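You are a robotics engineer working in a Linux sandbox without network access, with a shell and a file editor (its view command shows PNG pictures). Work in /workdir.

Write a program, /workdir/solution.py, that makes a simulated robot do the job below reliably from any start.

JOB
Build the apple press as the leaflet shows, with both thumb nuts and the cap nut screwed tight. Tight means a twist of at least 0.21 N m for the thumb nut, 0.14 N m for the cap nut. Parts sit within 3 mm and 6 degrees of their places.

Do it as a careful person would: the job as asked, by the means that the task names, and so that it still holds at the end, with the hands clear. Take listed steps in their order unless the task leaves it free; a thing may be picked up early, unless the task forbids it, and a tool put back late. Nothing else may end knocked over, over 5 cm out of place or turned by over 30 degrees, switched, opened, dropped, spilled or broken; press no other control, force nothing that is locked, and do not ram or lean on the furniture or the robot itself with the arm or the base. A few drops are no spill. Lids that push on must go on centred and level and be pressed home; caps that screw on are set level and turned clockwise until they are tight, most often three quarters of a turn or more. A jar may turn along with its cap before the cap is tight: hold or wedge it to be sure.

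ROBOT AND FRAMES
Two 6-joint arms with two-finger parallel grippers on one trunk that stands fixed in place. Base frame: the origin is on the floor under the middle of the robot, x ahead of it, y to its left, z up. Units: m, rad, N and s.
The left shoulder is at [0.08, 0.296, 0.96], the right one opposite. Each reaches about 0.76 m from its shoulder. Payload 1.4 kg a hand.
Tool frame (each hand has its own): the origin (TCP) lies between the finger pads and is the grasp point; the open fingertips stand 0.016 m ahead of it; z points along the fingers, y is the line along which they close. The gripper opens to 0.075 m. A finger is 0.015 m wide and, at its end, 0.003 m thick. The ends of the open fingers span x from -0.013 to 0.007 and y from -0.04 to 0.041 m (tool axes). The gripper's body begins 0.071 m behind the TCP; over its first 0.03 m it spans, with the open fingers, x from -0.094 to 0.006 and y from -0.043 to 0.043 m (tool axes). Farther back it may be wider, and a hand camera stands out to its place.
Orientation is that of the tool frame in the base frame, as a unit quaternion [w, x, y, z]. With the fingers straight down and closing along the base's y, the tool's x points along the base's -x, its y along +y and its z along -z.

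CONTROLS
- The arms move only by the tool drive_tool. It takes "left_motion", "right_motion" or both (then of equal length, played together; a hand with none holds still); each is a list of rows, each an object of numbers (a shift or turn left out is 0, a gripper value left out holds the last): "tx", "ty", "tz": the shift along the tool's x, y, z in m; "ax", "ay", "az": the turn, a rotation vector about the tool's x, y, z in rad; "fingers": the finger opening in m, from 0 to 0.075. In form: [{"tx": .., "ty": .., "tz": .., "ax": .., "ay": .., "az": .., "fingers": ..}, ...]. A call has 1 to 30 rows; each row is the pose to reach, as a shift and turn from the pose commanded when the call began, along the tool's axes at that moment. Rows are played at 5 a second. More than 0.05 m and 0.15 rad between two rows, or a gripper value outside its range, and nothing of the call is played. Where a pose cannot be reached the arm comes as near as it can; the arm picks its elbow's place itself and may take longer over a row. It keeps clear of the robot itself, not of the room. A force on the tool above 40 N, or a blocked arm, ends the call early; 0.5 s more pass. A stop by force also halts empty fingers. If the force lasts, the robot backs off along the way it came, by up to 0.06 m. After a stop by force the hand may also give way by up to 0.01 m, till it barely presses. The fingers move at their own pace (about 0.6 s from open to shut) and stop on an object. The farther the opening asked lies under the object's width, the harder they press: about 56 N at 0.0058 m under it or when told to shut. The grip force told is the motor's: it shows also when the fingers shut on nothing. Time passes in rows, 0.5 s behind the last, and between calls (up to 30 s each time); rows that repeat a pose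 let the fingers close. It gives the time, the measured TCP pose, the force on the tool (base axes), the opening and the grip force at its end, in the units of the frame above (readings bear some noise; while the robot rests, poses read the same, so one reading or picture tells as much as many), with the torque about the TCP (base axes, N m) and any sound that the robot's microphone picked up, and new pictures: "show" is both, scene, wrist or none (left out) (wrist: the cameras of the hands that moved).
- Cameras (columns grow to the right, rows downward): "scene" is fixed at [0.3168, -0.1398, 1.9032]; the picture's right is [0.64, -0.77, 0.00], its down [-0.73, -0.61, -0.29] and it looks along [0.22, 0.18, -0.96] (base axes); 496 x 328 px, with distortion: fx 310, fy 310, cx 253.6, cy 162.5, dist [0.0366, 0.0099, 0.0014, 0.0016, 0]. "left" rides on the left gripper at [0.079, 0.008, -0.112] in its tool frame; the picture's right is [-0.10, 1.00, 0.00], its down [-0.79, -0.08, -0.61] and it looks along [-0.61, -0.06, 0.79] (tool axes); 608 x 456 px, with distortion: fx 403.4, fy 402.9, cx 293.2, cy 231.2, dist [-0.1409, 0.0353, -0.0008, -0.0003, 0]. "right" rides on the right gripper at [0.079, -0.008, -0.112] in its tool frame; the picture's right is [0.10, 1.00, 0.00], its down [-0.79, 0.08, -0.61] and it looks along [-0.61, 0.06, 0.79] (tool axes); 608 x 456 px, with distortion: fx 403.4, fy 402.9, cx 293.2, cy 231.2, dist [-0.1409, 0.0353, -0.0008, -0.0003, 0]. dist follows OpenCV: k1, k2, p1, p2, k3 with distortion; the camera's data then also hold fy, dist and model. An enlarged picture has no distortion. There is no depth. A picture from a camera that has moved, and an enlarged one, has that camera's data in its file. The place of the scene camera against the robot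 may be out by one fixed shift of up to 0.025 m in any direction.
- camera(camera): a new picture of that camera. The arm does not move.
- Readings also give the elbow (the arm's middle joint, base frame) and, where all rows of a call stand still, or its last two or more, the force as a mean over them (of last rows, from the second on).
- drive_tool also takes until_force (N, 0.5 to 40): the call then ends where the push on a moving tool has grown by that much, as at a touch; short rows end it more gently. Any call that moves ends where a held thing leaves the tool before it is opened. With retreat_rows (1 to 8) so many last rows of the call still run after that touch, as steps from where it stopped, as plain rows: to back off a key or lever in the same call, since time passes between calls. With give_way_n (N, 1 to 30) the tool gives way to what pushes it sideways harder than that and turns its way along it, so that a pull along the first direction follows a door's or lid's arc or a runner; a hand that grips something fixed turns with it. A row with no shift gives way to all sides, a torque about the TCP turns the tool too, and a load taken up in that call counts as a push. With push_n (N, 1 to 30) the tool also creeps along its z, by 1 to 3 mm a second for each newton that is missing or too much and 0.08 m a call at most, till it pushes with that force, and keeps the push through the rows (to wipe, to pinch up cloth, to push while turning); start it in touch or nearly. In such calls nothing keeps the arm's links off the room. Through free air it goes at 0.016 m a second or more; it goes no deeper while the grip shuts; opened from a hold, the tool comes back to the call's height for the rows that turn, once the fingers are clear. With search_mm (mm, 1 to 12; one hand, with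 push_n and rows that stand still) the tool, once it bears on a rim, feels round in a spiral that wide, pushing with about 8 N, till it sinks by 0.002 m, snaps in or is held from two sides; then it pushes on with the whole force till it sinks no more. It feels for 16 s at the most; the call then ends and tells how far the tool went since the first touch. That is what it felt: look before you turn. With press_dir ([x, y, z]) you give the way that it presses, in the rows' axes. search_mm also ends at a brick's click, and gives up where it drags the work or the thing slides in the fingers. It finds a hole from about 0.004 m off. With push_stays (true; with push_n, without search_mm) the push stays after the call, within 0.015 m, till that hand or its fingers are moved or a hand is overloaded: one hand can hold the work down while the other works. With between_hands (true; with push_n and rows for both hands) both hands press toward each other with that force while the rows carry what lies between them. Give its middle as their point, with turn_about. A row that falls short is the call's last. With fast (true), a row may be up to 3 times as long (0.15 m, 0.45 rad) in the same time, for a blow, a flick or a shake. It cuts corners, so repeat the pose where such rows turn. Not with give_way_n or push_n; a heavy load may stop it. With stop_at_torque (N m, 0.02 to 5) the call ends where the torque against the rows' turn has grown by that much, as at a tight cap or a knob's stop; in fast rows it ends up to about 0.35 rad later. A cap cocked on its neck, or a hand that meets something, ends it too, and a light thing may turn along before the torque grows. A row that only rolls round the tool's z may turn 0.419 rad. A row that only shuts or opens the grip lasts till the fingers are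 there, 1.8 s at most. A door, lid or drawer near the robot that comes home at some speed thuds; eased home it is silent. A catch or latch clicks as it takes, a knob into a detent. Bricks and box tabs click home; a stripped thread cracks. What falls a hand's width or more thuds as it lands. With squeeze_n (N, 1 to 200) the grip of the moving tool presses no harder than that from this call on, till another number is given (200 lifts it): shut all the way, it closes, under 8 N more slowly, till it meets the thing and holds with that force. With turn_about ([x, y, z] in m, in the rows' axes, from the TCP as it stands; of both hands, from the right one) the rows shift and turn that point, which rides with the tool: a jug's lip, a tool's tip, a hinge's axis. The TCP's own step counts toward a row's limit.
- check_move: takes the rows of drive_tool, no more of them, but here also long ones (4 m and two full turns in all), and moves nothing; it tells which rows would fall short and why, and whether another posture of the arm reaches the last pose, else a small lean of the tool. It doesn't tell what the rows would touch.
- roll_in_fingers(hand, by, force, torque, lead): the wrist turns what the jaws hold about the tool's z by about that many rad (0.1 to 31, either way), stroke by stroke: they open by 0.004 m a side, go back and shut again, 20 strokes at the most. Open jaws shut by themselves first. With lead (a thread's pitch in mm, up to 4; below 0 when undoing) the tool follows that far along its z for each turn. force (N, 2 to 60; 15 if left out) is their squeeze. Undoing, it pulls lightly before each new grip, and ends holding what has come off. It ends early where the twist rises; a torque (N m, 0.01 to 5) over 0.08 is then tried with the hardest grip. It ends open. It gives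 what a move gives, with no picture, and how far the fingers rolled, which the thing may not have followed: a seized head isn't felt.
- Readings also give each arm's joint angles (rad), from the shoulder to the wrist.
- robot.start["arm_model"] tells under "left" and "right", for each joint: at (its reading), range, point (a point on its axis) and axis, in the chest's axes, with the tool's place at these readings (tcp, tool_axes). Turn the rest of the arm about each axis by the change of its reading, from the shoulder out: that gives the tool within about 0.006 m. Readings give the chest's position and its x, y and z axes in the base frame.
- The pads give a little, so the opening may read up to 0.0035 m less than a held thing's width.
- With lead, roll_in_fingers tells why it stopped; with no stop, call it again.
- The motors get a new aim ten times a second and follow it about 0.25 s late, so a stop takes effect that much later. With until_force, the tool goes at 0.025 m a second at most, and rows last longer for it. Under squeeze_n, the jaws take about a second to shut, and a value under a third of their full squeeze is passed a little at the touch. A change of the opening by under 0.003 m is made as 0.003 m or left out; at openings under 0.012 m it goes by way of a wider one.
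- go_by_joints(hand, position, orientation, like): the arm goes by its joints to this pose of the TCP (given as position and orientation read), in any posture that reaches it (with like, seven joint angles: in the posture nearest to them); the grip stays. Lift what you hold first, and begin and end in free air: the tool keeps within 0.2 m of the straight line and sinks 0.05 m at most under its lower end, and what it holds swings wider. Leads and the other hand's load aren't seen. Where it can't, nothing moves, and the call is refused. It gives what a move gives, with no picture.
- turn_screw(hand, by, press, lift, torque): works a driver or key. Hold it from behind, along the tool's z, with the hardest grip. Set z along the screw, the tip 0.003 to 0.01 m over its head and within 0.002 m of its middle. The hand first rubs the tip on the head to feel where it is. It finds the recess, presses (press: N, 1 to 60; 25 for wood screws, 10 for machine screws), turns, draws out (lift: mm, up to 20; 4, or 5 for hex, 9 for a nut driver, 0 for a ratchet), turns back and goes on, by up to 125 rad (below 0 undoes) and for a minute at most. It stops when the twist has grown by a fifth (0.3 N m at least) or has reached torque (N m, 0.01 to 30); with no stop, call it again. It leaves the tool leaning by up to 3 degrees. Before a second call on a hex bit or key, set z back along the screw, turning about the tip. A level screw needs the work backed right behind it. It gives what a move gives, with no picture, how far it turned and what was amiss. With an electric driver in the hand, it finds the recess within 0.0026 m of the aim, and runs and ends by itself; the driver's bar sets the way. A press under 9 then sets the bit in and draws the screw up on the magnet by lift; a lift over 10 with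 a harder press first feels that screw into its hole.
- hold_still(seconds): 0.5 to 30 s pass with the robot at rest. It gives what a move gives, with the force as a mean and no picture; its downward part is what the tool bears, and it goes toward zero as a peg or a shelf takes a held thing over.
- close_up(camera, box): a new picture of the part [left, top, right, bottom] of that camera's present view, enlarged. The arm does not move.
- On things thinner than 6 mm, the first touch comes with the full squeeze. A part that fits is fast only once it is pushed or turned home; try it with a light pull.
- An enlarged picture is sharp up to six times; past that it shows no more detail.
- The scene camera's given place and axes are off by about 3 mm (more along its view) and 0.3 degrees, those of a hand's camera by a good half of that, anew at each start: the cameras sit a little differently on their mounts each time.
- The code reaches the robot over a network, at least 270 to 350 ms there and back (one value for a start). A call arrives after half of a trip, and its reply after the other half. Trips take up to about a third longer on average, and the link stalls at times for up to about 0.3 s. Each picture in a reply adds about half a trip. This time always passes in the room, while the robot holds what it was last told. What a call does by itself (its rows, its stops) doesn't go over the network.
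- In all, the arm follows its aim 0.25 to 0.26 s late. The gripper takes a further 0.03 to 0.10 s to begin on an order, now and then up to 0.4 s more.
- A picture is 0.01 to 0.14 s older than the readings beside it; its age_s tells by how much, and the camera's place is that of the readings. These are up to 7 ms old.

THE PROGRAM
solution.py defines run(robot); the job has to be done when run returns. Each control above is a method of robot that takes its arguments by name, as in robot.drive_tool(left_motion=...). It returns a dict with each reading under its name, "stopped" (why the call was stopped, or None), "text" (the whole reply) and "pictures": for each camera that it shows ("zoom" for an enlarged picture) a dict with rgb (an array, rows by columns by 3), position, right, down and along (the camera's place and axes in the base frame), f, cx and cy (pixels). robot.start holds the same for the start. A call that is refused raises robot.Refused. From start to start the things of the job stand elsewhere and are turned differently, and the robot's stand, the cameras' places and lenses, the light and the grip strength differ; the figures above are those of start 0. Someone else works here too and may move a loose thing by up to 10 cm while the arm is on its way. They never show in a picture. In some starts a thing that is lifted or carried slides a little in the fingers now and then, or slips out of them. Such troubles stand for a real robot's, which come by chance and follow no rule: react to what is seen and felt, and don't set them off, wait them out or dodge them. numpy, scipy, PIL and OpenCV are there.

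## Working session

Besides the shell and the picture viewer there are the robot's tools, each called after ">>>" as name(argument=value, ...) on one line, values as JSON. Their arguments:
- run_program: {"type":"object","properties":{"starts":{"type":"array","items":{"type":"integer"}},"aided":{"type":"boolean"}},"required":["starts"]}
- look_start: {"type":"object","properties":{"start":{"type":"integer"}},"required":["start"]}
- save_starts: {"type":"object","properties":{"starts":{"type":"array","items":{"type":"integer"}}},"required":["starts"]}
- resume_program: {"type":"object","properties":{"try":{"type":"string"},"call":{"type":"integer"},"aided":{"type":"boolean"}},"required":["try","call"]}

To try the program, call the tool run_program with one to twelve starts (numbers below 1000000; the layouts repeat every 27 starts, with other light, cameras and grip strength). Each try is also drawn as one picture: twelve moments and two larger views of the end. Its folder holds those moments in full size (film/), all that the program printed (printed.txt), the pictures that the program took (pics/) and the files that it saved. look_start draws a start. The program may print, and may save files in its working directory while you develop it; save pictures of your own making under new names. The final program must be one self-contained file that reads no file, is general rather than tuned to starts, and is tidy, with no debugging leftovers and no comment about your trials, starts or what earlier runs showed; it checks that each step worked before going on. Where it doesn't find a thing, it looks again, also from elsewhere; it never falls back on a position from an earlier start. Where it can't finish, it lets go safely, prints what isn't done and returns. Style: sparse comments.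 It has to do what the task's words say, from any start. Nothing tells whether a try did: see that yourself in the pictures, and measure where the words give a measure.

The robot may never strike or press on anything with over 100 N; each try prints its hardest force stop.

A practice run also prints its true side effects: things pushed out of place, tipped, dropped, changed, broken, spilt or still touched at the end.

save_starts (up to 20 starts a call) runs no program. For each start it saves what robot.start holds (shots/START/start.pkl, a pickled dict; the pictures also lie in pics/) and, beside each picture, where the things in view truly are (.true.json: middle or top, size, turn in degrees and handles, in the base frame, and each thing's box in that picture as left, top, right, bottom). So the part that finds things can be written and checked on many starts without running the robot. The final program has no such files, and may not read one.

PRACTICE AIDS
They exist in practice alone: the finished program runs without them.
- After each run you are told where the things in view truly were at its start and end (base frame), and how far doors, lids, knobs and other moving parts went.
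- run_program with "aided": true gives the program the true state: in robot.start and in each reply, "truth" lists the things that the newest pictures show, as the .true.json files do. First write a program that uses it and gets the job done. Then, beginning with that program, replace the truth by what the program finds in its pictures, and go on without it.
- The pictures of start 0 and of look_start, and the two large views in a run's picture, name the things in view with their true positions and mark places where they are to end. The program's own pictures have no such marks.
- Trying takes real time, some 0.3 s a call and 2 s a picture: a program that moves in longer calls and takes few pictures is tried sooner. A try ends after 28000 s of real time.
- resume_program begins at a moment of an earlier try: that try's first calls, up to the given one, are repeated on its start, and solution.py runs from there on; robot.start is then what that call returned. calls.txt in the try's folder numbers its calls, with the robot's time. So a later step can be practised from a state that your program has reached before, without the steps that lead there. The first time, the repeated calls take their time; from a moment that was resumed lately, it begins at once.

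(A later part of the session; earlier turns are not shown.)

```bash
cd /workdir && cat src/j_handle.py src/j_screw.py
```

```text
# ---------------------------------------------------------------- handling

BITE = 3.5 * MM
IN_PLACE = 2.4 * MM


class Handler:
    """Picks parts up and sets them in, guided by the cameras."""

    def __init__(self, world, eyes):
        self.world, self.eyes = world, eyes

    def confirm(self, arm, body):
        bodies = [body.parent, body] if body.parent else [body]
        if self.eyes.look(arm.camera, bodies, corners(body), 30)[-1].quality < 0.58:
            raise Lost(body)

    def reach(self, arm, body, grip):
        arm.make_room([body.T @ grip.T, moved(body.T @ grip.T, 0.08 * UP)])
        arm.travel(moved(body.T @ grip.T, STANDOFF * UP), grip.opening)
        self.confirm(arm, body)
        if norm((body.T @ grip.T - arm.T)[:2, 3]) > 2 * MM:
            arm.glide(moved(body.T @ grip.T, 0.7 * STANDOFF * UP), 0.25)
            self.confirm(arm, body)
        goal = body.T @ grip.T
        arm.glide(moved(goal, MM * UP), 0.25)
        for _ in range(2):
            note('reach miss', ((arm.T - goal)[:3, 3] / MM).round(1), mmdeg(inv(goal) @ arm.T)[3:])  # dev
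            if norm((goal - arm.T)[:3, 3]) < 2.5 * MM:
                return
            arm.steer(np.zeros(3), goal[:3, 3])
        if norm((goal - arm.T)[:3, 3]) > 4 * MM:
            arm.rise(STANDOFF)
            raise Setback(f'the fingers met something at the {body.name}')

    def close(self, arm, grip):
        reply = arm.grip(0)
        note('closed', round(arm.width / MM, 1), 'of', grip.width / MM, reply[arm.side + '_grasp_force'])  # dev
        return abs(arm.width - grip.width + 1.5 * MM) < 3.5 * MM

    def take(self, arm, body, grip, lift):
        body.tried.append(grip)
        self.reach(arm, body, grip)
        G = flat(*grip.point, grip.heading)
        pads = inv(grip.T) @ G
        askew = log(inv(arm.T @ pads) @ body.T @ G)
        if not self.close(arm, grip):
            arm.grip(grip.opening)
            arm.rise(STANDOFF)
            raise Lost(body)
        A = adjoint(G)
        arm.origin = Task(arm, [body], [grip], body.parent, [body.rel], [lift / MM - 10], force=1, play=spread(2.5, 0.5, 0.5, 3))
        body.haunts = [(body.parent, body.rel)]
        body.put(arm, pads @ exp(askew * [1, 0, 1, 0, 1, grip.round]) @ inv(G),
                 A @ spread((1.5, 0.5), 1.5, (2, 3), 2) @ A.T)
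        arm.held, arm.gripped, arm.slide = body, arm.width, A @ spread((1, 0.1), 1, (0.5, 1.5), 0.5) @ A.T
        arm.rise(lift)

    def error(self, task, body, seat):
        """The part's offset from its seat, in the seat's frame."""
        return log(inv(task.frame() @ seat) @ body.T)

    def aim(self, task, body, seat, height):
        return task.frame() @ flat(z=height) @ seat @ inv(body.rel)

    def watch(self, task, body, seat):
        """Measures the part against its seat with both hand cameras; tells whether it was seen."""
        points = np.vstack([corners(body), apply(task.frame() @ seat, level(ngon(0.03, 8), 0))])
        views = [self.eyes.shoot(arm.camera, points, 25) for arm in (task.arm.other, task.arm)]
        for view in views:
            self.eyes.register(view, task.marks)
        seen = [self.world.observe(view, body).good for view in views]
        T, A = body.relative(task.parent)  # dev
        note('  error', mmdeg(inv(seat) @ T), 'sd', np.sqrt(np.diag(A @ self.world.P @ A.T)) / np.r_[[MM] * 3, [DEG] * 3])  # dev
        return any(seen)

    def track(self, task, body, seat, doubt):
        """Finds the part in the hand, where it may have slid."""
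        for share in (doubt, 25):
            body.loosen(share * task.arm.slide)
            if self.watch(task, body, seat):
                return
        raise Setback(f'the {body.name} cannot be made out in the hand')

    @staticmethod
    def jolted(task):
        for mark in task.marks:
            mark.loosen(mark.kind.rattle)

    def lower(self, task, body, seat, height, force, speed=0.2):
        arm = task.arm
        path = arm.line(self.aim(task, body, seat, height), speed)
        path = np.vstack([path, path[-1:]])
        reply = arm.push(path, np.outer(np.linspace(0, 1, len(path) + 1)[1:] ** 2, -force * UP), body.rel[:3, 3])
        note('  lowered to', round(height / MM, 1), force, mmdeg(exp(self.error(task, body, seat))), reply[arm.side + '_contact_force'])  # dev
        return self.error(task, body, seat)[2]

    def arc(self, task, body, seat, height, q=None):
        """Where the shoulder alone would bring the part at a height: its turn, the miss, and the joints' bearing on it."""
        arm, goal = task.arm, inv(task.frame() @ flat(z=height) @ seat)
        q = start = arm.angles if q is None else q

        def miss(q):
            return log(goal @ arm.place(q) @ body.rel)

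        for _ in range(2):
            J = np.array([miss(q + 1e-4 * unit) - miss(q) for unit in np.eye(6)]).T / 1e-4
            q = q - SHOULDER * miss(q)[2] / J[2, 1]
        return q - start, miss(q), J - np.outer(J[:, 1], J[2]) / J[2, 1]

    def hover(self, task, body, seat, height):
        task.arm.anchor()
        q = task.arm.solve(self.aim(task, body, seat, height))[0]
        q += self.arc(task, body, seat, task.over(height), q)[0]
        task.arm.follow(task.arm.timed([task.arm.angles, q], 0.3))
        task.arm.relax()

    def trim(self, task, body, seat, height):
        """Nudges as few joints as will do until the shoulder's arc meets the seat; tells how far it was off."""
        arm, first = task.arm, None
        for count in range(10):
            _, miss, J = self.arc(task, body, seat, height)
            note('  trim', mmdeg(exp(miss)), 'at', round((self.error(task, body, seat)[2] - height) / MM, 1))  # dev
            miss, J = miss / task.leeway, J / task.leeway[:, None]
            first = norm(miss) if first is None else first
            if norm(miss) < 1 + 0.15 * max(count - 4, 0):
                break
            best = np.inf, None
            for pick in product((0, 1), (0,), (0, 1), (0, 1), (0, 1), (0, 1)):
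                if any(pick):
                    A = J * pick
                    step = np.linalg.solve(A.T @ A + 30 * np.eye(6), -A.T @ miss) * pick
                    score = norm(miss + A @ step) ** 2 + 0.15 * ((A * SCATTER) ** 2).sum()
                    best = min(best, (score, step), key=lambda choice: choice[0])
            rise = self.arc(task, body, seat, task.over(height), arm.angles + best[1])[0]
            step = best[1] + rise * (abs(rise[1]) > task.over(height) - height)
            before = arm.angles  # dev
            arm.nudge(step)
            note('    nudge', (step * 1000).round(1), ((arm.angles - before) * 1000).round(1))  # dev
        return first

    def swing(self, task, body, seat, height, force=0.0):
        """Lowers the part by the shoulder alone, the only move that keeps to its path."""
        arm = task.arm
        lead = SHOULDER * arm.give(arm.angles, -force * UP, body.rel[:3, 3])
        arm.nudge(self.arc(task, body, seat, height)[0], lead)
        note('  swung to', round(height / MM, 1), force, mmdeg(exp(self.error(task, body, seat))))  # dev
        return self.error(task, body, seat)[2]

    def line_up(self, task, body, seat, height):
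        self.hover(task, body, seat, height)
        for doubt in (1, 0):
            self.track(task, body, seat, doubt)
            if self.trim(task, body, seat, height) < 3:
                break

    def approach(self, task, body, seat, *later):
        arm, later = task.arm, [self.aim(task, body, seat, task.release), *later]
        arm.make_room(later + [self.aim(task, body, seat, task.entry + 0.05)])
        above = self.aim(task, body, seat, task.entry + 0.02)
        arm.travel(moved(above, self.way_out(arm, above)))
        mouth = task.frame() @ flat(z=task.entry) @ seat
        rim = level(1.1 * body.shape.corners[body.shape.corners[:, 2] < 1.5 * MM, :2], MM)
        stand_by(arm.other, np.vstack([apply(mouth, rim), apply(mouth, rim + 0.012 * UP), apply(body.T, rim)]),
                 [arm.solve(T)[0] for T in later])
        body.haunts.append((task.parent, seat))
        self.track(task, body, seat, 4)

    def enter(self, task, body, seat, mouth):
        """Brings the part past a height at which it can catch."""
        for _ in range(8):
            self.line_up(task, body, seat, mouth)
            depth = mouth - self.swing(task, body, seat, mouth - 0.008, 0.5)
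            if 0.4 * BITE < depth < BITE:
                depth = mouth - self.swing(task, body, seat, mouth - 0.009, 1)
            self.jolted(task)
            if depth > BITE:
                return
            self.swing(task, body, seat, task.over(mouth))
        raise Setback(f'the {body.name} does not go in')

    @staticmethod
    def way_out(arm, T):
        """The shortest free, straight way from a pose to where the part has room to be a little off."""
        least = min(arm.clearance(arm.solve(T)[0]) - 1.5 * MM, 5 * MM)
        ways = [UP] + [np.r_[way, rise] for rise in (0.9, 0.4) for way in ngon(np.sqrt(1 - rise ** 2), 12)]
        best = 0.0, 0 * UP
        for length in np.arange(0, 0.15, 0.01):
            for way in ways[:1 if length == 0 else None]:
                q, room = arm.solve(moved(T, length * way))
                gap = arm.clearance(q, cap=0.013) if room > 0.04 else -1
                if gap > 0.012:
                    return length * way
                if gap < least:
                    ways = [other for other in ways if other is not way]
                elif gap > best[0] + MM:
                    best = gap, length * way
        return best[1]

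    def press_home(self, task, body, seat):
        placing, home = (task, body, seat, task.release), 1.5 * task.release + 3 * MM
        if not task.centred and self.lower(*placing, task.force) < home:
            return
        for _ in range(3):
            self.line_up(*placing)
            if self.swing(*placing, task.force) < home:
                return
        raise Setback(f'the {body.name} jams')

    def let_go(self, task, body, grip, seat):
        arm = task.arm
        arm.relax()
        arm.held = None
        body.put(task.parent, seat, task.play)
        arm.grip(grip.loose)
        self.jolted(task)
        arm.rise(task.entry - task.release + 0.015, 0.25)

    def misfit(self, task, body, seat):
        """How far the released part is from its seat, as a share of what may pass."""
        for k, doubt in enumerate((task.play, task.play, spread(3, 5, 4, 4))):
            if k == 1:
                go_and_see(task.arm, apply(task.frame() @ seat, body.shape.centre), 0.28, 40)
            body.put(task.parent, seat, doubt)
            if self.watch(task, body, seat):
                error = self.error(task, body, seat)
                return max(norm(error[:3]) / IN_PLACE, norm(error[3:5]) / (5 * DEG))
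        raise Lost(body)

    def fit(self, task):
        for _ in range(3):
            body, grip, seat = task.plan()
            note('plan', task.arm.side, body.name, f'cost {task.cost:.1f} pitch {grip.pitch / DEG:.0f} width {grip.width / MM}', grip.point)  # dev
            self.take(task.arm, body, grip, task.entry + HOVER if body.parent is task.parent else task.lift)
            self.approach(task, body, seat)
            for mouth in task.mouths:
                self.enter(task, body, seat, mouth)
            self.press_home(task, body, seat)
            self.let_go(task, body, grip, seat)
            misfit, task.bodies = self.misfit(task, body, seat), [body]
            tell('  placed', body.name, mmdeg(exp(self.error(task, body, seat))))  # dev
            if misfit < 1 or not task.feasible():
                break
        if misfit > 2:
            raise Setback(f'the {body.name} does not sit in its place')
        body.seat = seat

    def set_down(self, task, body, grip, seat):
        task.arm.travel(self.aim(task, body, seat, task.entry + 0.01))
        self.lower(task, body, seat, 0, task.force)
        self.let_go(task, body, grip, seat)

    def carry(self, task):
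        body, grip, seat = task.plan()
        note('carry', body.name, f'cost {task.cost:.1f} pitch {grip.pitch / DEG:.0f}', mmdeg(seat))  # dev
        self.take(task.arm, body, grip, task.lift)
        self.set_down(task, body, grip, seat)
        self.confirm(task.arm, body)
        body.tried.clear()

    def empty(self, arm):
        """Puts back what the hand holds, or opens it if it grips something fixed."""
        arm.anchor()
        if arm.held:
            task = arm.origin
            if arm.clearance(arm.angles) < 5 * MM:
                arm.rise(0.04)
            self.set_down(task, arm.held, task.grips[0], task.seats[0])
        elif arm.shut:
            arm.grip(min(arm.width + 0.012, OPEN))

    def haul(self, stand, arm, grip, poses):
        self.reach(arm, stand, grip)
        if self.close(arm, grip):
            shift = arm.T[:3, 3] - (poses[0] @ grip.T)[:3, 3]
            path = arm.timed([arm.solve(moved(T @ grip.T, shift))[0] for T in poses], 0.3)
            path = np.vstack([[arm.angles] * 2, path, path[-1:], path[-1:]])
            way = (poses[-1] @ grip.T - poses[0] @ grip.T)[:3, 3]
            share = np.interp(np.arange(len(path)), [-1, 2, len(path) - 4, len(path) - 1], [0, 1, 1, 0])
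            reply = arm.push(path, np.outer(share, 23 * way / norm(way)), PAD)
            note('hauled', mmdeg(inv(poses[-1] @ grip.T) @ arm.T), reply[arm.side + '_contact_force'])  # dev
            arm.relax()
            stand.put(None, moved(poses[-1], (arm.T - poses[-1] @ grip.T)[:3, 3] * [1, 1, 0]), spread(8, 0.3, 0.05, 5))
        arm.grip(grip.opening)
        arm.rise(STANDOFF)
        self.eyes.look(arm.camera, [stand])


# ---------------------------------------------------------------- screwing

class Screwing:
    """Puts a nut on its stud and turns it home, stroke by stroke, with a leaning hand."""

    def __init__(self, handler, task, grip):
        self.handler, self.task, self.grip = handler, task, grip
        self.arm, self.nut, self.seat = task.arm, task.bodies[0], task.seats[0]
        self.first, self.last = task.stroke(grip)
        self.span = self.first - self.last
        self.poses = [task.tool(grip, heading) for heading in np.linspace(self.first, self.last, 4)]
        note('screw', self.arm.side, self.nut.name, f'pitch {self.grip.pitch / DEG:.0f}', self.first / DEG, self.last / DEG)  # dev

    def twist(self, speed, **options):
        """Turns the hand, as it stands, clockwise round the stud; tells how far it got."""
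        arm, stud, start = self.arm, self.task.stud, self.arm.T
        path = [arm.solve(flat(*stud, -a) @ flat(*-stud) @ start)[0] for a in np.linspace(0, self.span, 14)]
        reply = arm.push(arm.timed(path, speed), -2 * UP, PAD, hold=1, fast=True, **options)
        note('  twist', round(self.span / DEG), round(yaw_of(start @ inv(arm.T)) / DEG), reply['stopped'], reply[arm.side + '_wrist_torque'])  # dev
        return yaw_of(start @ inv(arm.T)), reply['stopped'] or ''

    def sweep(self, start, end, heights):
        headings, heights = np.linspace(start, end, 11), np.interp(np.arange(11), [0, 2, 8, 10], heights)
        return self.arm.timed([self.arm.solve(self.task.tool(self.grip, a, z))[0] for a, z in zip(headings, heights)], 3.3)

    def way_back(self, start, height):
        return self.sweep(start, self.first, height + np.array([0, 4, 4, 0]) * MM)

    def regrip(self, height):
        """Opens the fingers and takes them back to where a stroke begins."""
        arm = self.arm
        arm.grip(self.grip.opening)
        arm.anchor()
        arm.follow(self.way_back(self.first + yaw_of(arm.T @ inv(self.poses[0])), height), hold=1, fast=True)

    def suppose(self, height, doubt):
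        """Takes the nut to be on its stud at about this height."""
        yaw = -yaw_of(self.task.frame() @ self.seat)
        self.nut.put(self.task.parent, self.seat @ flat(z=height, yaw=yaw), spread(0.3, doubt, 0.3, 0.01))

    def gauge(self, height, doubt):
        """Measures how far the nut stands over its seat."""
        self.handler.jolted(self.task)
        self.suppose(height, doubt)
        if not self.handler.watch(self.task, self.nut, self.seat):
            raise Lost(self.nut)
        return self.handler.error(self.task, self.nut, self.seat)[2]

    def catch(self, seat):
        """Sets the nut on, gives it one stroke, and tries with a light pull whether the thread has it."""
        handler, task, arm = self.handler, self.task, self.arm
        placing = task, self.nut, seat
        handler.take(arm, self.nut, self.grip, task.lift)
        handler.approach(*placing, *self.poses)
        for _ in range(6):
            handler.line_up(*placing, task.entry)
            handler.swing(*placing, task.entry - 0.006, 1)
            self.twist(1.6)
            if handler.swing(*placing, task.entry + 0.009) < task.entry + 0.003:
                return handler.let_go(task, self.nut, self.grip, flat(z=task.entry - MM) @ self.seat)
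            arm.glide(handler.aim(*placing, task.entry + 0.02), 1)
        raise Setback(f'the {self.nut.name} does not catch its thread')

    def spin(self, height):
        """One quick stroke and back, from open fingers to open fingers."""
        arm = self.arm
        forth, back = self.sweep(self.first, self.last, [height] * 4), self.way_back(self.last, height)
        forth = [arm.command] + arm.commands(arm.angles, forth, arm.leads(forth, -1 * UP, PAD))
        back = forth[-1:] + arm.commands(arm.solve(self.task.tool(self.grip, self.last, height))[0], back)
        reply = arm.send(forth + back, [0] * len(forth) + [self.grip.opening] * len(back), fast=True)
        note('  spin', round(height / MM, 1), ((arm.T - self.task.tool(self.grip, self.first, height))[:3, 3] / MM).round(1), f'real {LOG[-1][3]:.0f}')  # dev
        if reply['stopped']:
            self.regrip(height)

    def tighten(self):
        """Turns till the twist stops the hand, and stops it again early in the next stroke."""
        snug = False
        for _ in range(int(7 * np.pi / self.span)):
            if not self.handler.close(self.arm, self.grip):
                raise Lost(self.nut)
            angle, stop = self.twist(1.2 if snug else 2, stop_at_torque=1.4 * self.task.torque)
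            if snug and 'torque' in stop and angle < 50 * DEG:
                return
            snug = 'torque' in stop
            self.regrip(MM)
        raise Setback(f'the {self.nut.name} does not get tight')

    def drive(self):
        arm, task, grip = self.arm, self.task, self.grip
        height = self.handler.error(task, self.nut, self.seat)[2]
        self.suppose(height, 1.5)
        arm.make_room(self.poses)
        self.handler.reach(arm, self.nut, Grip(grip.point / MM, self.first, grip.pitch, grip.width / MM, 9))
        height = self.gauge(self.handler.error(task, self.nut, self.seat)[2], 1)
        for height in np.arange(height, 0.6 * task.thread, -task.thread * self.span / (2 * np.pi)):
            self.spin(height)
        arm.forget(0.9)
        self.suppose(MM, 1)
        self.tighten()
        arm.grip(grip.opening)
        arm.rise(0.025)
        if self.gauge(0.5 * MM, 1.5) > IN_PLACE:
            raise Setback(f'the {self.nut.name} is stuck above its seat')
        self.nut.seat = self.seat
```

```bash
cd /workdir && cat src/k_job.py; cat dev/wrap.py
```

```text
# ---------------------------------------------------------------- the job

class Job:
    def __init__(self, robot):
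        self.robot, self.world = robot, World()
        self.world.floor = TABLE + 0.14
        self.left, self.right = (Arm(self.world, robot, side) for side in ('left', 'right'))
        self.eyes = Eyes(self.world, robot)
        self.finder, self.handler = Finder(self.world, self.eyes), Handler(self.world, self.eyes)
        self.stand, self.missing = None, []
        self.progress = 0  # dev

    def every(self, kind):
        return [body for body in self.world.bodies if body.kind is kind]

    def one(self, kind):
        return self.every(kind)[0]

    def find_stand(self):
        scene = self.eyes.scene
        for _ in range(3):
            self.stand = self.finder.discover(self.eyes.shoot(scene), STAND)
            if self.stand:
                return
        raise Setback('the stand is not in sight')

    def calibrate(self, arm):
        target = self.stand.T[:3, 3] + 0.08 * UP
        for distance, steep, swing, roll in ((0.4, 45, 0, 0), (0.33, 55, 25, -25), (0.33, 35, -20, 30)):
            go_and_see(arm, target, distance, steep, arm.sign * swing, arm.sign * roll)
            self.eyes.look(arm.camera, [self.stand, arm.hand])

    def survey(self, arm, wanted, spots):
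        for swing, (x, y) in product((0, 25, -25), spots):
            missing = [kind for kind in dict.fromkeys(wanted) if len(self.every(kind)) < wanted.count(kind)]
            if not missing:
                return
            try:
                go_and_see(arm, np.array([x, y, TABLE]), 0.42, 20 + 70 * (x - 0.42), swing)
            except Setback:
                continue
            view = self.eyes.shoot(arm.camera)
            for body in [self.stand] + self.every(RING):
                self.world.observe(view, body)
            for kind in missing:
                while len(self.every(kind)) < wanted.count(kind) and self.finder.discover(view, kind):
                    pass
        if any(len(self.every(kind)) < wanted.count(kind) for kind in wanted):
            raise Setback('a part is not in sight')

    def look_around(self):
        if not self.stand:
            self.find_stand()
        if self.right.T[1, 3] > -0.2:
            self.right.park()
        self.calibrate(self.left)
        self.survey(self.left, [FULL_RACK, BEAM], [(0.45, 0.26), (0.68, 0.26), (0.56, 0.36), (0.38, 0.2), (0.74, 0.12)])
        self.left.park()
        self.calibrate(self.right)
        self.survey(self.right, [RING, WHEEL, HOOP, PLATE, NUT, NUT, CAP],
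                    [(0.66, -0.32), (0.53, -0.27), (0.41, -0.25), (0.68, -0.46), (0.45, -0.42), (0.45, -0.08),
                     (0.66, -0.18), (0.58, -0.42), (0.35, -0.3)])
        rack, beam = self.one(FULL_RACK), self.one(BEAM)
        rack.kind, rack.shape = RACK, RACK.shape
        for x, y in SLOTS:
            self.finder.add(STAVE, rack, flat(x, y, STAVE.foot), spread(0.9, 0.2, 0.4, 1))
        self.finder.add(REST, None, grounded(beam.T, TABLE), spread(2, 0.3, 0.05, 1))
        self.world.floor = TABLE
        self.edge = min(corners(body)[:, 0].min() for body in self.world.bodies if body is not beam)

    def draw_stand_near(self):
        for _ in range(2):
            plan = plan_haul(self.world, self.stand)
            if plan:
                self.handler.haul(self.stand, *plan)
                note('stand at', mmdeg(self.stand.T), 'wanted', mmdeg(plan[2][-1]))  # dev

    def relocate(self, body):
        """Seeks a part where it was, where it has been or was going, and on the table round about."""
        x, y = body.T[:2, 3]
        arm, haunts = self.left if y > 0.1 else self.right, [(body.parent, body.rel)] + body.haunts
        for distance, steep, swing in ((0.42, 20 + 70 * (x - 0.42), 0), (0.4, 40, 25), (0.4, 40, -25)):
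            go_and_see(arm, np.array([x, y, TABLE + 0.02]), distance, steep, swing)
            view = self.eyes.shoot(arm.camera)
            self.world.observe(view, self.stand)
            if (any(self.finder.recognise(arm.camera, body, *haunt) for haunt in haunts)
                    or self.finder.rediscover(view, body, (x - 0.14, x + 0.14, y - 0.14, y + 0.14))):
                return
        raise Setback(f'the {body.name} is lost')

    def recover(self):
        for arm in self.world.arms:
            self.handler.empty(arm)
        for arm in self.world.arms:
            arm.park()
        while self.missing:
            self.relocate(self.missing[-1])
            self.missing[-1].tried.clear()
            self.world.bodies.append(self.missing.pop())

    def attempt(self, step):
        """Does a step, clearing up after each setback; gives the last one if it cannot be done."""
        trouble = None
        for _ in range(6):
            try:
                if trouble:
                    self.recover()
                return step()
            except (Setback, self.robot.Refused, np.linalg.LinAlgError,
                    Exception,  # dev
                    ) as setback:
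                if not isinstance(setback, Setback): traceback.print_exc(file=sys.stdout)  # dev
                trouble = setback
                tell('SETBACK', trouble, traceback.extract_tb(trouble.__traceback__)[-2].name)  # dev
                if isinstance(trouble, Lost) and trouble.body not in self.missing:
                    self.world.bodies.remove(trouble.body)
                    self.missing.append(trouble.body)
        return trouble

    def staffed(self, task):
        """Gives the task to the other arm if that does it better, and hands the part over if neither can."""
        arm = task.arm
        if not task.feasible(8):
            cost, task.arm = task.cost, arm.other
            if not task.feasible(min(cost - 1, 10)):
                task.arm = arm
                if cost > 12 and len(task.bodies) == 1 and not task.bodies[0].parent:
                    self.hand_over(task, task.bodies[0])
        return task

    def fit(self, task):
        self.handler.fit(self.staffed(task))

    def screw(self, task):
        if not task.bodies[0].parent:
            _, grip, seat = self.staffed(task).plan()
            Screwing(self.handler, task, grip).catch(seat)
        grip = task.turning_grip()
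        Screwing(self.handler, task, grip).drive()

    def fit_ring(self):
        self.fit(Task(self.right, self.every(RING), wall_grips(57.15, 19, 20.8), self.stand, eight(39.8), [21.4], 13,
                      marks=[self.stand], leeway=(1.8, 2, 3)))

    def fit_stave(self):
        ring, staves = self.one(RING), self.every(STAVE)
        pockets = [P @ flat(57.15 * MM) for P in eight(0)]
        pockets = [P for P in pockets if all(stave.seat is None or norm((P - stave.seat)[:2, 3]) > 0.02 for stave in staves)]
        P = max(pockets, key=lambda P: norm(((ring.T @ P)[:3, 3] - self.left.linkage.foot)[:2]))
        staves = [stave for stave in staves if stave.seat is None]
        strays = [stave for stave in staves if stave.parent is not self.one(RACK)]
        self.fit(StaveTask(self.left, strays[:1] or staves, stave_grips(), ring, [P, P @ flat(yaw=np.pi)], [19.8], force=6,
                           marks=[self.stand, ring]))

    def fit_hoop(self):
        ring = self.one(RING)
        self.fit(Task(self.right, self.every(HOOP), wall_grips(62.75, 25.2, 2.8), ring, eight(94.5), [15.5], 1, force=8,
                      marks=[self.stand, ring] + self.every(STAVE), leeway=(1.3, 1.5, 2), centred=True))

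    def fit_plate(self):
        seats = [flat(z=61.2 * MM, yaw=k * np.pi / 12) for k in range(24)]
        self.fit(Task(self.right, self.every(PLATE), round_grips(62, 26.3, 9), self.stand, seats, [102], 12,
                      marks=[self.stand, self.one(HOOP)], leeway=(1.3, 2, 8), centred=True))

    def fit_beam(self):
        self.fit(Task(self.left, self.every(BEAM), round_grips(34, 15.8, 9), self.stand, eight(185)[::4], [27], force=8,
                      lift=45, marks=[self.stand, self.one(HOOP)], leeway=(1, 1.5, 0.5)))

    def fit_nut(self, arm):
        stud = max((flat(x, 0, 203 * MM) for x in (-98.5 * MM, 98.5 * MM)), key=lambda T: arm.sign * (self.stand.T @ T)[1, 3])
        nuts = [nut for nut in self.every(NUT) if nut.seat is None]
        nut = max(nuts, key=lambda nut: bool(nut.parent) + norm(nut.T[:3, 3] - arm.other.linkage.foot))
        self.screw(ScrewTask(arm, [nut], round_grips(12, 29.5, 9), self.stand, [stud], [9], thread=1.5, torque=0.21,
                             marks=[self.stand, self.one(BEAM)]))

    def fit_wheel(self):
        beam = self.one(BEAM)
        self.fit(Task(self.right, self.every(WHEEL), round_grips(12.5, 32, 5, 4, np.pi / 4), beam, eight(50)[::2], [21.2, 11],
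                      force=4, marks=[self.stand, beam], leeway=(0.7, 2, 2.5)))

    def fit_cap(self):
        beam = self.one(BEAM)
        self.screw(ScrewTask(self.right, self.every(CAP), round_grips(12, 26.2, 9), beam, [flat(z=64 * MM)], [7.2],
                             thread=1.25, torque=0.14, marks=[self.stand, beam, self.one(WHEEL)]))

    def hand_over(self, task, body):
        """The other arm sets the part down where the task's arm can take it."""
        home, arm = body.rel, task.arm.other
        for x, y in self.free_spots(body):
            body.rel = moved(home, [x, y, 0] - home[:3, 3] * [1, 1, 0])
            seats, fine = [body.rel @ flat(yaw=k * np.pi / 12) for k in range(24)], task.feasible(9)
            body.rel = home
            carry = Task(arm, [body], task.grips[::2], None, seats, [10], force=1, play=spread(2.5, 0.3, 0.05, 0.01))
            if fine and carry.feasible(9):
                return self.handler.carry(carry)
        raise Setback(f'no place to hand over the {body.name}')

    def free_spots(self, body):
        """Clear places on the table, the handiest for both arms first."""
        def room(spot):
            P = np.array([[*spot, TABLE + z] for z in (0.01, 0.04, 0.08)])
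            return min(other.shape.distance(apply(inv(other.T), P), np.zeros(3), 0.2) for other in self.world.bodies
                       if other is not body) - body.shape.radius

        spots = product(self.edge + body.shape.radius + np.arange(0, 0.1, 0.02), np.arange(-0.24, 0.25, 0.02))
        spots = [(max(norm(spot - arm.linkage.foot[:2]) for arm in self.world.arms) - 4 * min(room(spot), 0.03), spot)
                 for spot in spots if room(spot) > 0.012]
        return [spot for _, spot in sorted(spots)[:12]]

    def steps(self):
        return ([('look', self.look_around), ('stand', self.draw_stand_near), ('ring', self.fit_ring)]
                + [(f'stave{k + 1}', self.fit_stave) for k in range(8)]
                + [('hoop', self.fit_hoop), ('plate', self.fit_plate), ('beam', self.fit_beam),
                   ('nut1', lambda: self.fit_nut(self.right)), ('nut2', lambda: self.fit_nut(self.left)),
                   ('wheel', self.fit_wheel), ('cap', self.fit_cap), ('clear', self.recover)])


def eight(z):
    return [flat(z=z * MM, yaw=k * np.pi / 4) for k in range(8)]


# ---- development only
import pickle, time, sys, types, traceback
np.set_printoptions(precision=3, suppress=True, linewidth=170)
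_m = types.ModuleType('sol'); _m.__dict__.update(globals()); sys.modules['sol'] = _m
LOG = []; T0 = time.time()
class Recorder:
    def __init__(self, robot):
        self.__dict__.update(robot=robot, start=robot.start, Refused=robot.Refused, n=0, t=0, truth={})
        LOG.append(('start', {}, self.pack(robot.start), 0))
    def pack(self, r):
        return {k: (v if k != 'pictures' else {c: {a: (b if a != 'rgb' else cv2.imencode('.png', b, [16, 1])[1]) for a, b in p.items()} for c, p in v.items()}) for k, v in r.items()}
    def __getattr__(self, name):
        def call(**kw):
            t = time.time()
            try: r = getattr(self.robot, name)(**kw)
            except self.Refused as e:
                self.n += 1; LOG.append((name, kw, {'refused': str(e)}, 0)); print('REFUSED', name, e); raise
            self.n += 1; self.t = r.get('time_s', self.t)
            LOG.append((name, kw, self.pack(r), time.time() - t))
            extra = [l for l in r['text'].split('\n') if not l.startswith(('left_', 'right_', 'time_s', 'chest', 'truth', 'left joints', 'right joints', 'stops so far'))] if name not in ('camera', 'close_up') else []
            if r.get('stopped') or extra: note(f'  {name}:', r.get('stopped'), '|'.join(extra)[:300])
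            return r
        return call
    def __reduce__(self): return (_same_robot, ())
def _same_robot(): return _m.ROBOT
_m._same_robot = _same_robot; _m.Recorder = Recorder
NOTES = sys.stdout if 'Fake' in sys.modules['__main__'].__dict__ or 'glob' in sys.modules['__main__'].__dict__ else open('notes.txt', 'w')
def note(*a): print(f'[{_m.ROBOT.n}] {_m.ROBOT.t:.0f}s', *a, flush=True, file=sys.stdout if NOTES.name != 'notes.txt' else NOTES)
def tell(*a): note(*a); print(f'[{_m.ROBOT.n}] {_m.ROBOT.t:.0f}s', *a, flush=True)
def mmdeg(T): return np.round(log(T) / np.r_[[MM] * 3, [DEG] * 3], 1).tolist()
def checkpoint(obj, name):
    pickle.dump(obj, open(f'ck_{_m.ROBOT.n:04d}_{name}.pkl', 'wb'))
_NAMED = {k: v for k, v in globals().items() if isinstance(v, Kind)}
def _named(k): return _NAMED[k]
def _shape(k): return hand(k * MM) if isinstance(k, int) else _NAMED[k].shape
_m._named, _m._shape = _named, _shape
Kind.__reduce__ = lambda self: (_named, ([k for k, v in _NAMED.items() if v is self][0],))
Shape.__reduce__ = lambda self: (_shape, (([k for k, v in _NAMED.items() if v.shape is self] + [k for k, v in HANDS.items() if v is self])[0],))
MOVES = []
_follow = Arm.follow
def follow(self, path, *a, **k):
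    q0 = self.angles.copy(); r = _follow(self, path, *a, **k)
    MOVES.append(dict(n=_m.ROBOT.n, side=self.side, q0=q0, path=np.array(path), cmd=self.command.copy(), q=self.q.copy(), ang=self.angles, drive=self.drive.copy(), fr=self.friction.copy(), bias=self.bias.copy(), held=self.held and self.held.name, free=k.get('lead') is None, miss=log(inv(self.place(path[-1])) @ self.T), dp=self.T[:3, 3] - self.place(path[-1])[:3, 3]))
    return r
Arm.follow = follow
_observe = World.observe
HOOK = None; SEEN = []
def observe(self, view, body, *a, **k):
    t = time.process_time(); m = _observe(self, view, body, *a, **k)
    if m.count >= 12: note(f'  see {view.camera.name} f{view.f[0]:.0f} {body.name}: n={m.count} q={m.quality:.2f} s={m.surprise:.1f}', 'ok' if m.good else 'BAD', mmdeg(inv(m.prior) @ m.T), f'{time.process_time() - t:.2f}s')
    a = view.camera.parent
    SEEN.append(dict(n=_m.ROBOT.n, cam=view.camera.name, body=body.name, id=body.states.start, good=m.good, q=m.quality, s=m.surprise, count=m.count, T=m.T, prior=m.prior, S=m.S, info=m.information,
                     camT=view.camera.T.copy(), all=[(b.kind, b.T.copy(), b is body) for b in self.bodies], hands=[(x.hand.shape, x.T.copy()) for x in self.arms],
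                     joints=a and a.q.copy(), play=a and a.play.copy(), drive=a and a.drive.copy(), held=a and a.held and a.held.name))
    if HOOK: HOOK(self, view, body, m)
    return m
World.observe = observe
_run = run
def run(robot):
    _m.ROBOT = Recorder(robot)
    try:
        _run(_m.ROBOT)
    finally:
        if type(robot).__name__ != 'Fake': pickle.dump((LOG, MOVES), open('log.pkl', 'wb')); pickle.dump(SEEN, open('seen.pkl', 'wb'))
```

```bash
cd /workdir && cp -r src bak/c4 && cat tmp/n.sh tmp/b.sh tmp/ov.py tmp/tr.py; tmp/n.sh 034_start28 636 665 | cut -c1-190
```

```text
#!/bin/bash
# n.sh RUN FROM [TO]
awk -v a=$2 -v b=${3:-99999} '{n=substr($1,2,length($1)-2)+0; if (n>=a && n<=b) print}' /workdir/runs/$1*/notes.txt | grep -v 'proposal\|None stops so far' | sed 's/ [0-9.]*s$//; s/, / /g; s/  */ /g' | cut -c1-170
#!/bin/bash
# brief notes: no good observations
/workdir/tmp/n.sh "$@" | grep -v ' ok \[' | sed 's/ sd \[.*//; s/np.float64//g'
# ov.py RUN calls cols scale [names] : pictures with the fitted edges of the last observation of each body
import sys
exec(open('/workdir/dev/off.py').read())
d = rundir(sys.argv[1]); L, M = pickle.load(open(d + '/log.pkl', 'rb')); S = pickle.load(open(d + '/seen.pkl', 'rb'))
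calls = [int(c) for c in sys.argv[2].split(',')]; cols = int(sys.argv[3]); sc = float(sys.argv[4]); names = sys.argv[5].split(',') if len(sys.argv) > 5 else None
first = min(s['n'] for s in S); base = 0
if 'arm_model' not in L[0][2] or len(L) - 1 < max(s['n'] for s in S): base = int(open(d + '/notes.txt').read().split(']')[0][1:])
I = []
for c in calls:
    p = list(unpack(L[c - base][2])['pictures'].values())[0]; v = View(p, None); im = canvas(v, sc)
    for s in S:
        if s['n'] == c and (names is None or s['body'] in names) and s['count'] >= 12 and 'hand' not in s['body']:
            v.T = s['camT']; v.hand = s['hands']; kind = [k for k, T, me in s['all'] if me][0]
            overlay(v, kind.shape, s['T'], sc, [(k.shape, T) for k, T, me in s['all'] if not me], im, (0, 255, 0) if s['good'] else (0, 0, 255))
    if S and [s for s in S if s['n'] == c and s['cam'] != 'scene'] or True: im = np.ascontiguousarray(im[::-1, ::-1])
    cv2.putText(im, str(c), (5, 20), 0, 0.7, (255, 255, 0), 2); I.append(im)
sheet(I, cols)
# tr.py RUN lo hi name : changes in the true state of things
import pickle,glob,sys
d=sorted(glob.glob(f'/workdir/runs/{sys.argv[1]}*'))[0]; L,M=pickle.load(open(d+'/log.pkl','rb'))
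base=0 if 'arm_model' in L[0][2] and L[0][2].get('time_s',1)<.5 else int(open(d+'/notes.txt').read().split(']')[0][1:])
last=None
for n in range(int(sys.argv[2]),min(int(sys.argv[3])+1,len(L)+base)):
    name,k,r,t=L[n-base]; T=r.get('truth')
    if T is None: continue
    if isinstance(T,dict): T=T.get('things',T)
    cur=[(x['name'][-5:],*[round(c*1000) for c in x['centre']],int(x['yaw']),x.get('tilt')) for x in T if any(w in x['name'] for w in sys.argv[4].split(','))]
    if cur!=last: print(n,name[:6],str(cur).replace("'",'').replace(',',''))
    last=cur
[636] 1420s twist 70 69 None [-0.07 0.11 0.11]
[637] 1422s swung to 16.2 0.0 [-1.1 1.0 6.9 -0.0 -0.6 -69.5]
[641] 1428s screw right cap nut pitch 63 86.62985121934221 -23.370148780657793
[645] 1440s see right f1304 beam: n=19 q=0.54 s=1.6 ok [1.2 1.9 0.2 0.1 0.0 -0.2]
[645] 1440s see right f1304 cap nut: n=388 q=0.56 s=1.6 ok [0.0 0.7 2.3 -0.1 -0.4 0.1]
[645] 1440s SETBACK the cap nut is not where it was reach
[648] 1450s see right f403 stand: n=157 q=0.73 s=1.1 ok [0.5 -1.4 -1.3 -0.2 -0.1 0.0]
[649] 1450s recognise cap nut q=0.00 s=0.0 share=0.00
[650] 1450s recognise cap nut q=0.00 s=0.0 share=0.00
[651] 1450s recognise cap nut q=0.00 s=0.0 share=0.00
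[652] 1450s check cap nut q=0.32 s=1.7 share=1.00 0.04
[654] 1456s see right f403 stand: n=164 q=0.70 s=1.1 ok [-0.5 -0.6 -0.3 -0.1 -0.0 -0.0]
[655] 1456s recognise cap nut q=0.00 s=0.0 share=0.00
[656] 1456s recognise cap nut q=0.00 s=0.0 share=0.00
[657] 1456s recognise cap nut q=0.00 s=0.0 share=0.00
[659] 1462s see right f403 stand: n=182 q=0.73 s=1.7 ok [1.8 0.3 -0.9 -0.0 -0.2 -0.0]
[660] 1462s recognise cap nut q=0.00 s=0.0 share=0.00
[661] 1462s recognise cap nut q=0.00 s=0.0 share=0.00
[662] 1462s recognise cap nut q=0.00 s=0.0 share=0.00
[662] 1462s SETBACK the cap nut is lost recover
[665] 1472s see right f403 stand: n=161 q=0.71 s=1.1 ok [0.6 -1.1 -1.0 -0.1 -0.1 0.1]
```

```bash
cd /workdir && tmp/n.sh 034_start47 560 580 | cut -c1-190; grep -h "cap nut" runs/034_start47/notes.txt | head; grep -h "cap nut" runs/034_start28/notes.txt | head -8;  grep -h "see.*cap nut" runs/034_start34/notes.txt | head -20
```

```text
[560] 1245s lowered to 0.0 4 [0.4 1.2 -0.5 0.2 -0.1 0.1] [7.4 5.3 3.9]
[565] 1251s see left f1494 stand: n=49 q=0.85 s=2.6 ok [-0.6 0.7 0.2 0.0 0.0 0.1]
[565] 1251s see left f1494 beam: n=373 q=0.67 s=1.0 ok [-0.1 0.3 -0.0 -0.0 0.1 -0.0]
[565] 1251s see right f698 beam: n=192 q=0.71 s=1.8 ok [-1.0 -0.8 -0.1 0.1 -0.1 0.0]
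[565] 1251s see left f1494 wheel: n=388 q=0.77 s=0.9 ok [-0.5 0.0 -0.3 -0.2 0.1 -0.2]
[565] 1251s see right f698 wheel: n=466 q=0.76 s=1.9 ok [0.0 0.5 0.5 -0.0 -0.1 0.3]
[565] 1251s error [-0.1 0.4 -0.1 -0.2 0.0 0.2] sd [0.088 0.085 0.075 0.126 0.103 0.143]
[565] 1251s placed wheel [-0.1 0.4 -0.1 -0.2 0.0 0.2]
[565] 1251s STEP cap
[565] 1251s screw right cap nut pitch 40 67.6189409842569 -2.3810590157431095
[567] 1259s see right f1313 cap nut: n=376 q=0.56 s=1.8 ok [-0.9 -1.7 -0.7 -0.0 0.1 -0.2]
[567] 1259s SETBACK the cap nut is not where it was reach
[571] 1271s see right f403 stand: n=110 q=0.76 s=1.3 ok [0.6 -0.8 -1.1 -0.2 -0.0 -0.1]
[572] 1271s recognise cap nut q=0.70 s=0.7 share=1.00
[572] 1271s see right f1649 cap nut: n=179 q=0.70 s=0.7 ok [-1.4 -0.9 0.7 -0.4 0.1 -1.2]
[572] 1271s screw right cap nut pitch 40 67.64328870881884 -2.356711291181152
[574] 1278s see right f1316 cap nut: n=376 q=0.55 s=0.8 ok [0.2 0.7 -0.3 0.1 -0.1 -0.0]
[574] 1278s SETBACK the cap nut is not where it was reach
[577] 1285s see right f403 stand: n=114 q=0.76 s=0.8 ok [-0.2 -0.4 -0.3 -0.1 0.0 -0.0]
[578] 1285s recognise cap nut q=0.68 s=0.5 share=1.00
[578] 1285s see right f1649 cap nut: n=177 q=0.68 s=0.5 ok [-0.8 -0.6 -0.1 -0.8 0.2 -0.4]
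[578] 1285s screw right cap nut pitch 40 67.64943068776304 -2.3505693122369533
[580] 1292s see right f1303 cap nut: n=370 q=0.54 s=0.9 ok [0.3 0.1 0.5 0.4 -0.0 0.4]
[580] 1292s SETBACK the cap nut is not where it was reach
[28] 55s   proposal cap nut 0.22 [ 0.542 -0.387]
[28] 55s   proposal cap nut 0.18 [ 0.535 -0.266]
[28] 55s   proposal cap nut 0.13 [0.848 0.067]
[29] 55s   check cap nut q=0.63 s=0.3 share=1.00 -0.05
[29] 55s   see right f1600 cap nut: n=186 q=0.63 s=0.3 ok [0.0, -0.0, -0.1, 0.0, -0.0, 0.0] 0.16s
[565] 1251s screw right cap nut pitch 40 67.6189409842569 -2.3810590157431095
[567] 1259s   see right f1313 cap nut: n=376 q=0.56 s=1.8 ok [-0.9, -1.7, -0.7, -0.0, 0.1, -0.2] 0.28s
[567] 1259s SETBACK the cap nut is not where it was reach
[572] 1271s   recognise cap nut q=0.70 s=0.7 share=1.00
[572] 1271s   see right f1649 cap nut: n=179 q=0.70 s=0.7 ok [-1.4, -0.9, 0.7, -0.4, 0.1, -1.2] 0.17s
[26] 46s   proposal cap nut 0.26 [ 0.556 -0.389]
[26] 46s   proposal cap nut 0.17 [ 0.545 -0.398]
[26] 46s   proposal cap nut 0.16 [ 0.529 -0.299]
[27] 46s   check cap nut q=0.70 s=0.1 share=1.00 -0.03
[27] 46s   see right f1596 cap nut: n=206 q=0.70 s=0.0 ok [-0.0, 0.0, -0.0, 0.0, -0.0, 0.0] 0.12s
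[620] 1382s screw right cap nut pitch 48 66.6298512193422 -3.3701487806577894
[622] 1391s   see right f1287 cap nut: n=379 q=0.62 s=1.2 ok [-0.8, -1.1, -0.5, -0.0, 0.1, -0.1] 0.34s
[629] 1405s   see left f1645 cap nut: n=107 q=0.75 s=0.4 ok [-0.3, -0.2, 0.0, -0.4, 0.5, -0.2] 0.25s
[28] 52s   see right f1629 cap nut: n=210 q=0.69 s=0.2 ok [0.0, 0.0, 0.0, -0.0, 0.0, -0.0] 0.09s
[581] 1317s   see right f1269 cap nut: n=377 q=0.62 s=0.3 ok [-0.1, -0.3, 0.1, -0.0, -0.0, -0.0] 0.23s
[589] 1340s   see left f1642 cap nut: n=119 q=0.72 s=0.3 ok [-0.6, 0.0, 0.4, -0.2, 0.7, 0.1] 0.08s
[589] 1340s   see right f806 cap nut: n=181 q=0.78 s=1.4 ok [0.2, 0.1, -0.1, 0.1, -0.5, -0.0] 0.10s
[593] 1346s   see left f1753 cap nut: n=131 q=0.73 s=0.4 ok [0.1, 0.0, 0.1, 0.2, -0.2, 0.0] 0.14s
[593] 1346s   see right f897 cap nut: n=202 q=0.78 s=0.6 ok [-0.0, -0.0, 0.0, -0.1, -0.2, -0.0] 0.08s
[602] 1368s   see right f1277 cap nut: n=369 q=0.72 s=2.6 ok [-1.4, 1.4, 3.9, 0.1, -0.2, 0.2] 0.24s
[605] 1372s   see left f1761 cap nut: n=198 q=0.70 s=2.6 ok [-1.1, -1.2, -1.5, -0.0, -0.0, 0.1] 0.07s
[605] 1372s   see right f1093 cap nut: n=320 q=0.72 s=0.8 ok [0.1, 0.0, 0.3, -0.0, -0.0, -0.0] 0.07s
[644] 1506s   see left f1748 cap nut: n=197 q=0.64 s=0.4 ok [0.1, 0.1, -0.2, -0.0, 0.0, -0.0] 0.15s
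[644] 1506s   see right f1083 cap nut: n=315 q=0.73 s=0.7 ok [-0.1, 0.1, 0.1, 0.0, -0.1, -0.0] 0.09s
```

```bash
cd /workdir && python tmp/ov.py 034_start47 567,572 2 1.3 "cap nut" && cp tmp/s.png tmp/s1.png && python tmp/ov.py 034_start28 622,645 2 1.3 && cp tmp/s.png tmp/s2.png; cat tmp/fw.py; grep -n "def " dev/off.py
```

```text
exec(open('/workdir/dev/off.py').read())
d = rundir('033'); L, M = pickle.load(open(d + '/log.pkl', 'rb')); S = pickle.load(open(d + '/seen.pkl', 'rb'))
def wheel2(R=49.3, r=5.6, z=6.6, hub=16, h=14, h1=12.7, rt=14.6, sq=5.5, sw=4.1, z0=0.5, st=2.6, zt=10, zs=5):
    s = Shape()
    s.tori.append((R * MM, r * MM, z * MM))
    s.tube(ngon(R + 0.75 * r, 16), ngon(R - 0.65 * r, 16), z - 0.65 * r, z + 0.65 * r)
    s.cylinder(hub, z0, h1)
    s.circle(rt, h)
    s.loop(rect(sq, sq), h)
    for k in range(4):
        base, top = (turned(rect((R - r - hub) / 2 - 1, w, (R - r + hub) / 2), k * np.pi / 2) for w in (sw, st))
        for spoke, height in ((base, zs), (top, zt)):
            s.edge(*level(spoke[:2], height))
            s.edge(*level(spoke[2:], height))
        s.solid(level(base, zs), level(base, zt - 1.6), level(top, zt))
    return s.done()
views=[]; B=None; others=[]
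for n, cams in ((477,('left','right')),(494,('left','right')),(467,('left','right'))):
    V=[]
    for cam in cams:
        s=[s for s in S if s['n']==n and s['cam']==cam and s['body']=='wheel'][-1]
        c = n-1 if cam=='left' else n
        v=View(list(unpack(L[c-432][2])['pictures'].values())[0],None); v.hand=s['hands']
        W=[T for k,T,me in s['all'] if me][0]
        v.T=W@inv(s['T']); V.append(v); oth=[(k.shape,T) for k,T,me in s['all'] if not me]
    par,Ts,B=fit_dims(wheel2,V,W,['R','r','z','hub','h1','rt','sq','sw','z0','st','zt','zs'],others=oth,body_sd=(1,.3,.5,3),sched=(5,3,2,1.5,1.2))
    views+=[overlay(v,wheel2(**par),T,1.2,oth)[::-1,::-1] for v,T in zip(V,Ts)]
sheet(views[2:],2)
5:def rundir(run): return sorted(glob.glob(f'/workdir/runs/{run}*'))[0]
6:def unpack(r):
14:    def __init__(self, run, stop=10**9):
16:    def __getattr__(self, name):
17:        def call(**kw):
27:def replay(run_, stop=10**9):
30:def canvas(view, sc=1.0, gam=0.7):
33:def draw(im, m, sc=1.0, col=(0, 255, 0), T=None):
37:def sheet(I, cols, name='tmp/s.png'):
42:def truth_of(s):
48:    def __init__(self, s): self.start = pickle.load(open(f'/workdir/shots/{s}/start.pkl', 'rb'))
50:def views_of(run_):
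53:    def shoot(self, camera, *a, **k):
59:    def HOOK(w, v, b, m): v.T = v.camera.T.copy()
63:def seen_points(v, sh, T, others=(), px=5):
70:def fit_dims(make, views, B, free, par={}, sched=(10, 7, 5, 3, 2, 1.5, 1.2), others=(), body_sd=(5, .3, .05, 3), view_sd=(0.7, 0.1), wp=0.2):
73:    def Tof(X, m): return exp(X[6 + 6 * m:12 + 6 * m]) @ inv(views[m].T) @ B @ exp(X[:6])
79:            def d1(l, s): rec.append(div(l, s)); return rec[-1]
97:def overlay(v, sh, T, sc=1.0, others=(), im=None, col=(0, 255, 0)):Traceback (most recent call last):
  File "/workdir/tmp/ov.py", line 13, in <module>
    v.T = s['camT']; v.hand = s['hands']; kind = [k for k, T, me in s['all'] if me][0]
                                                 ~~~~~~~~~~~~~~~~~~~~~~~~~~~~~~~~~~^^^
IndexError: list index out of range
```

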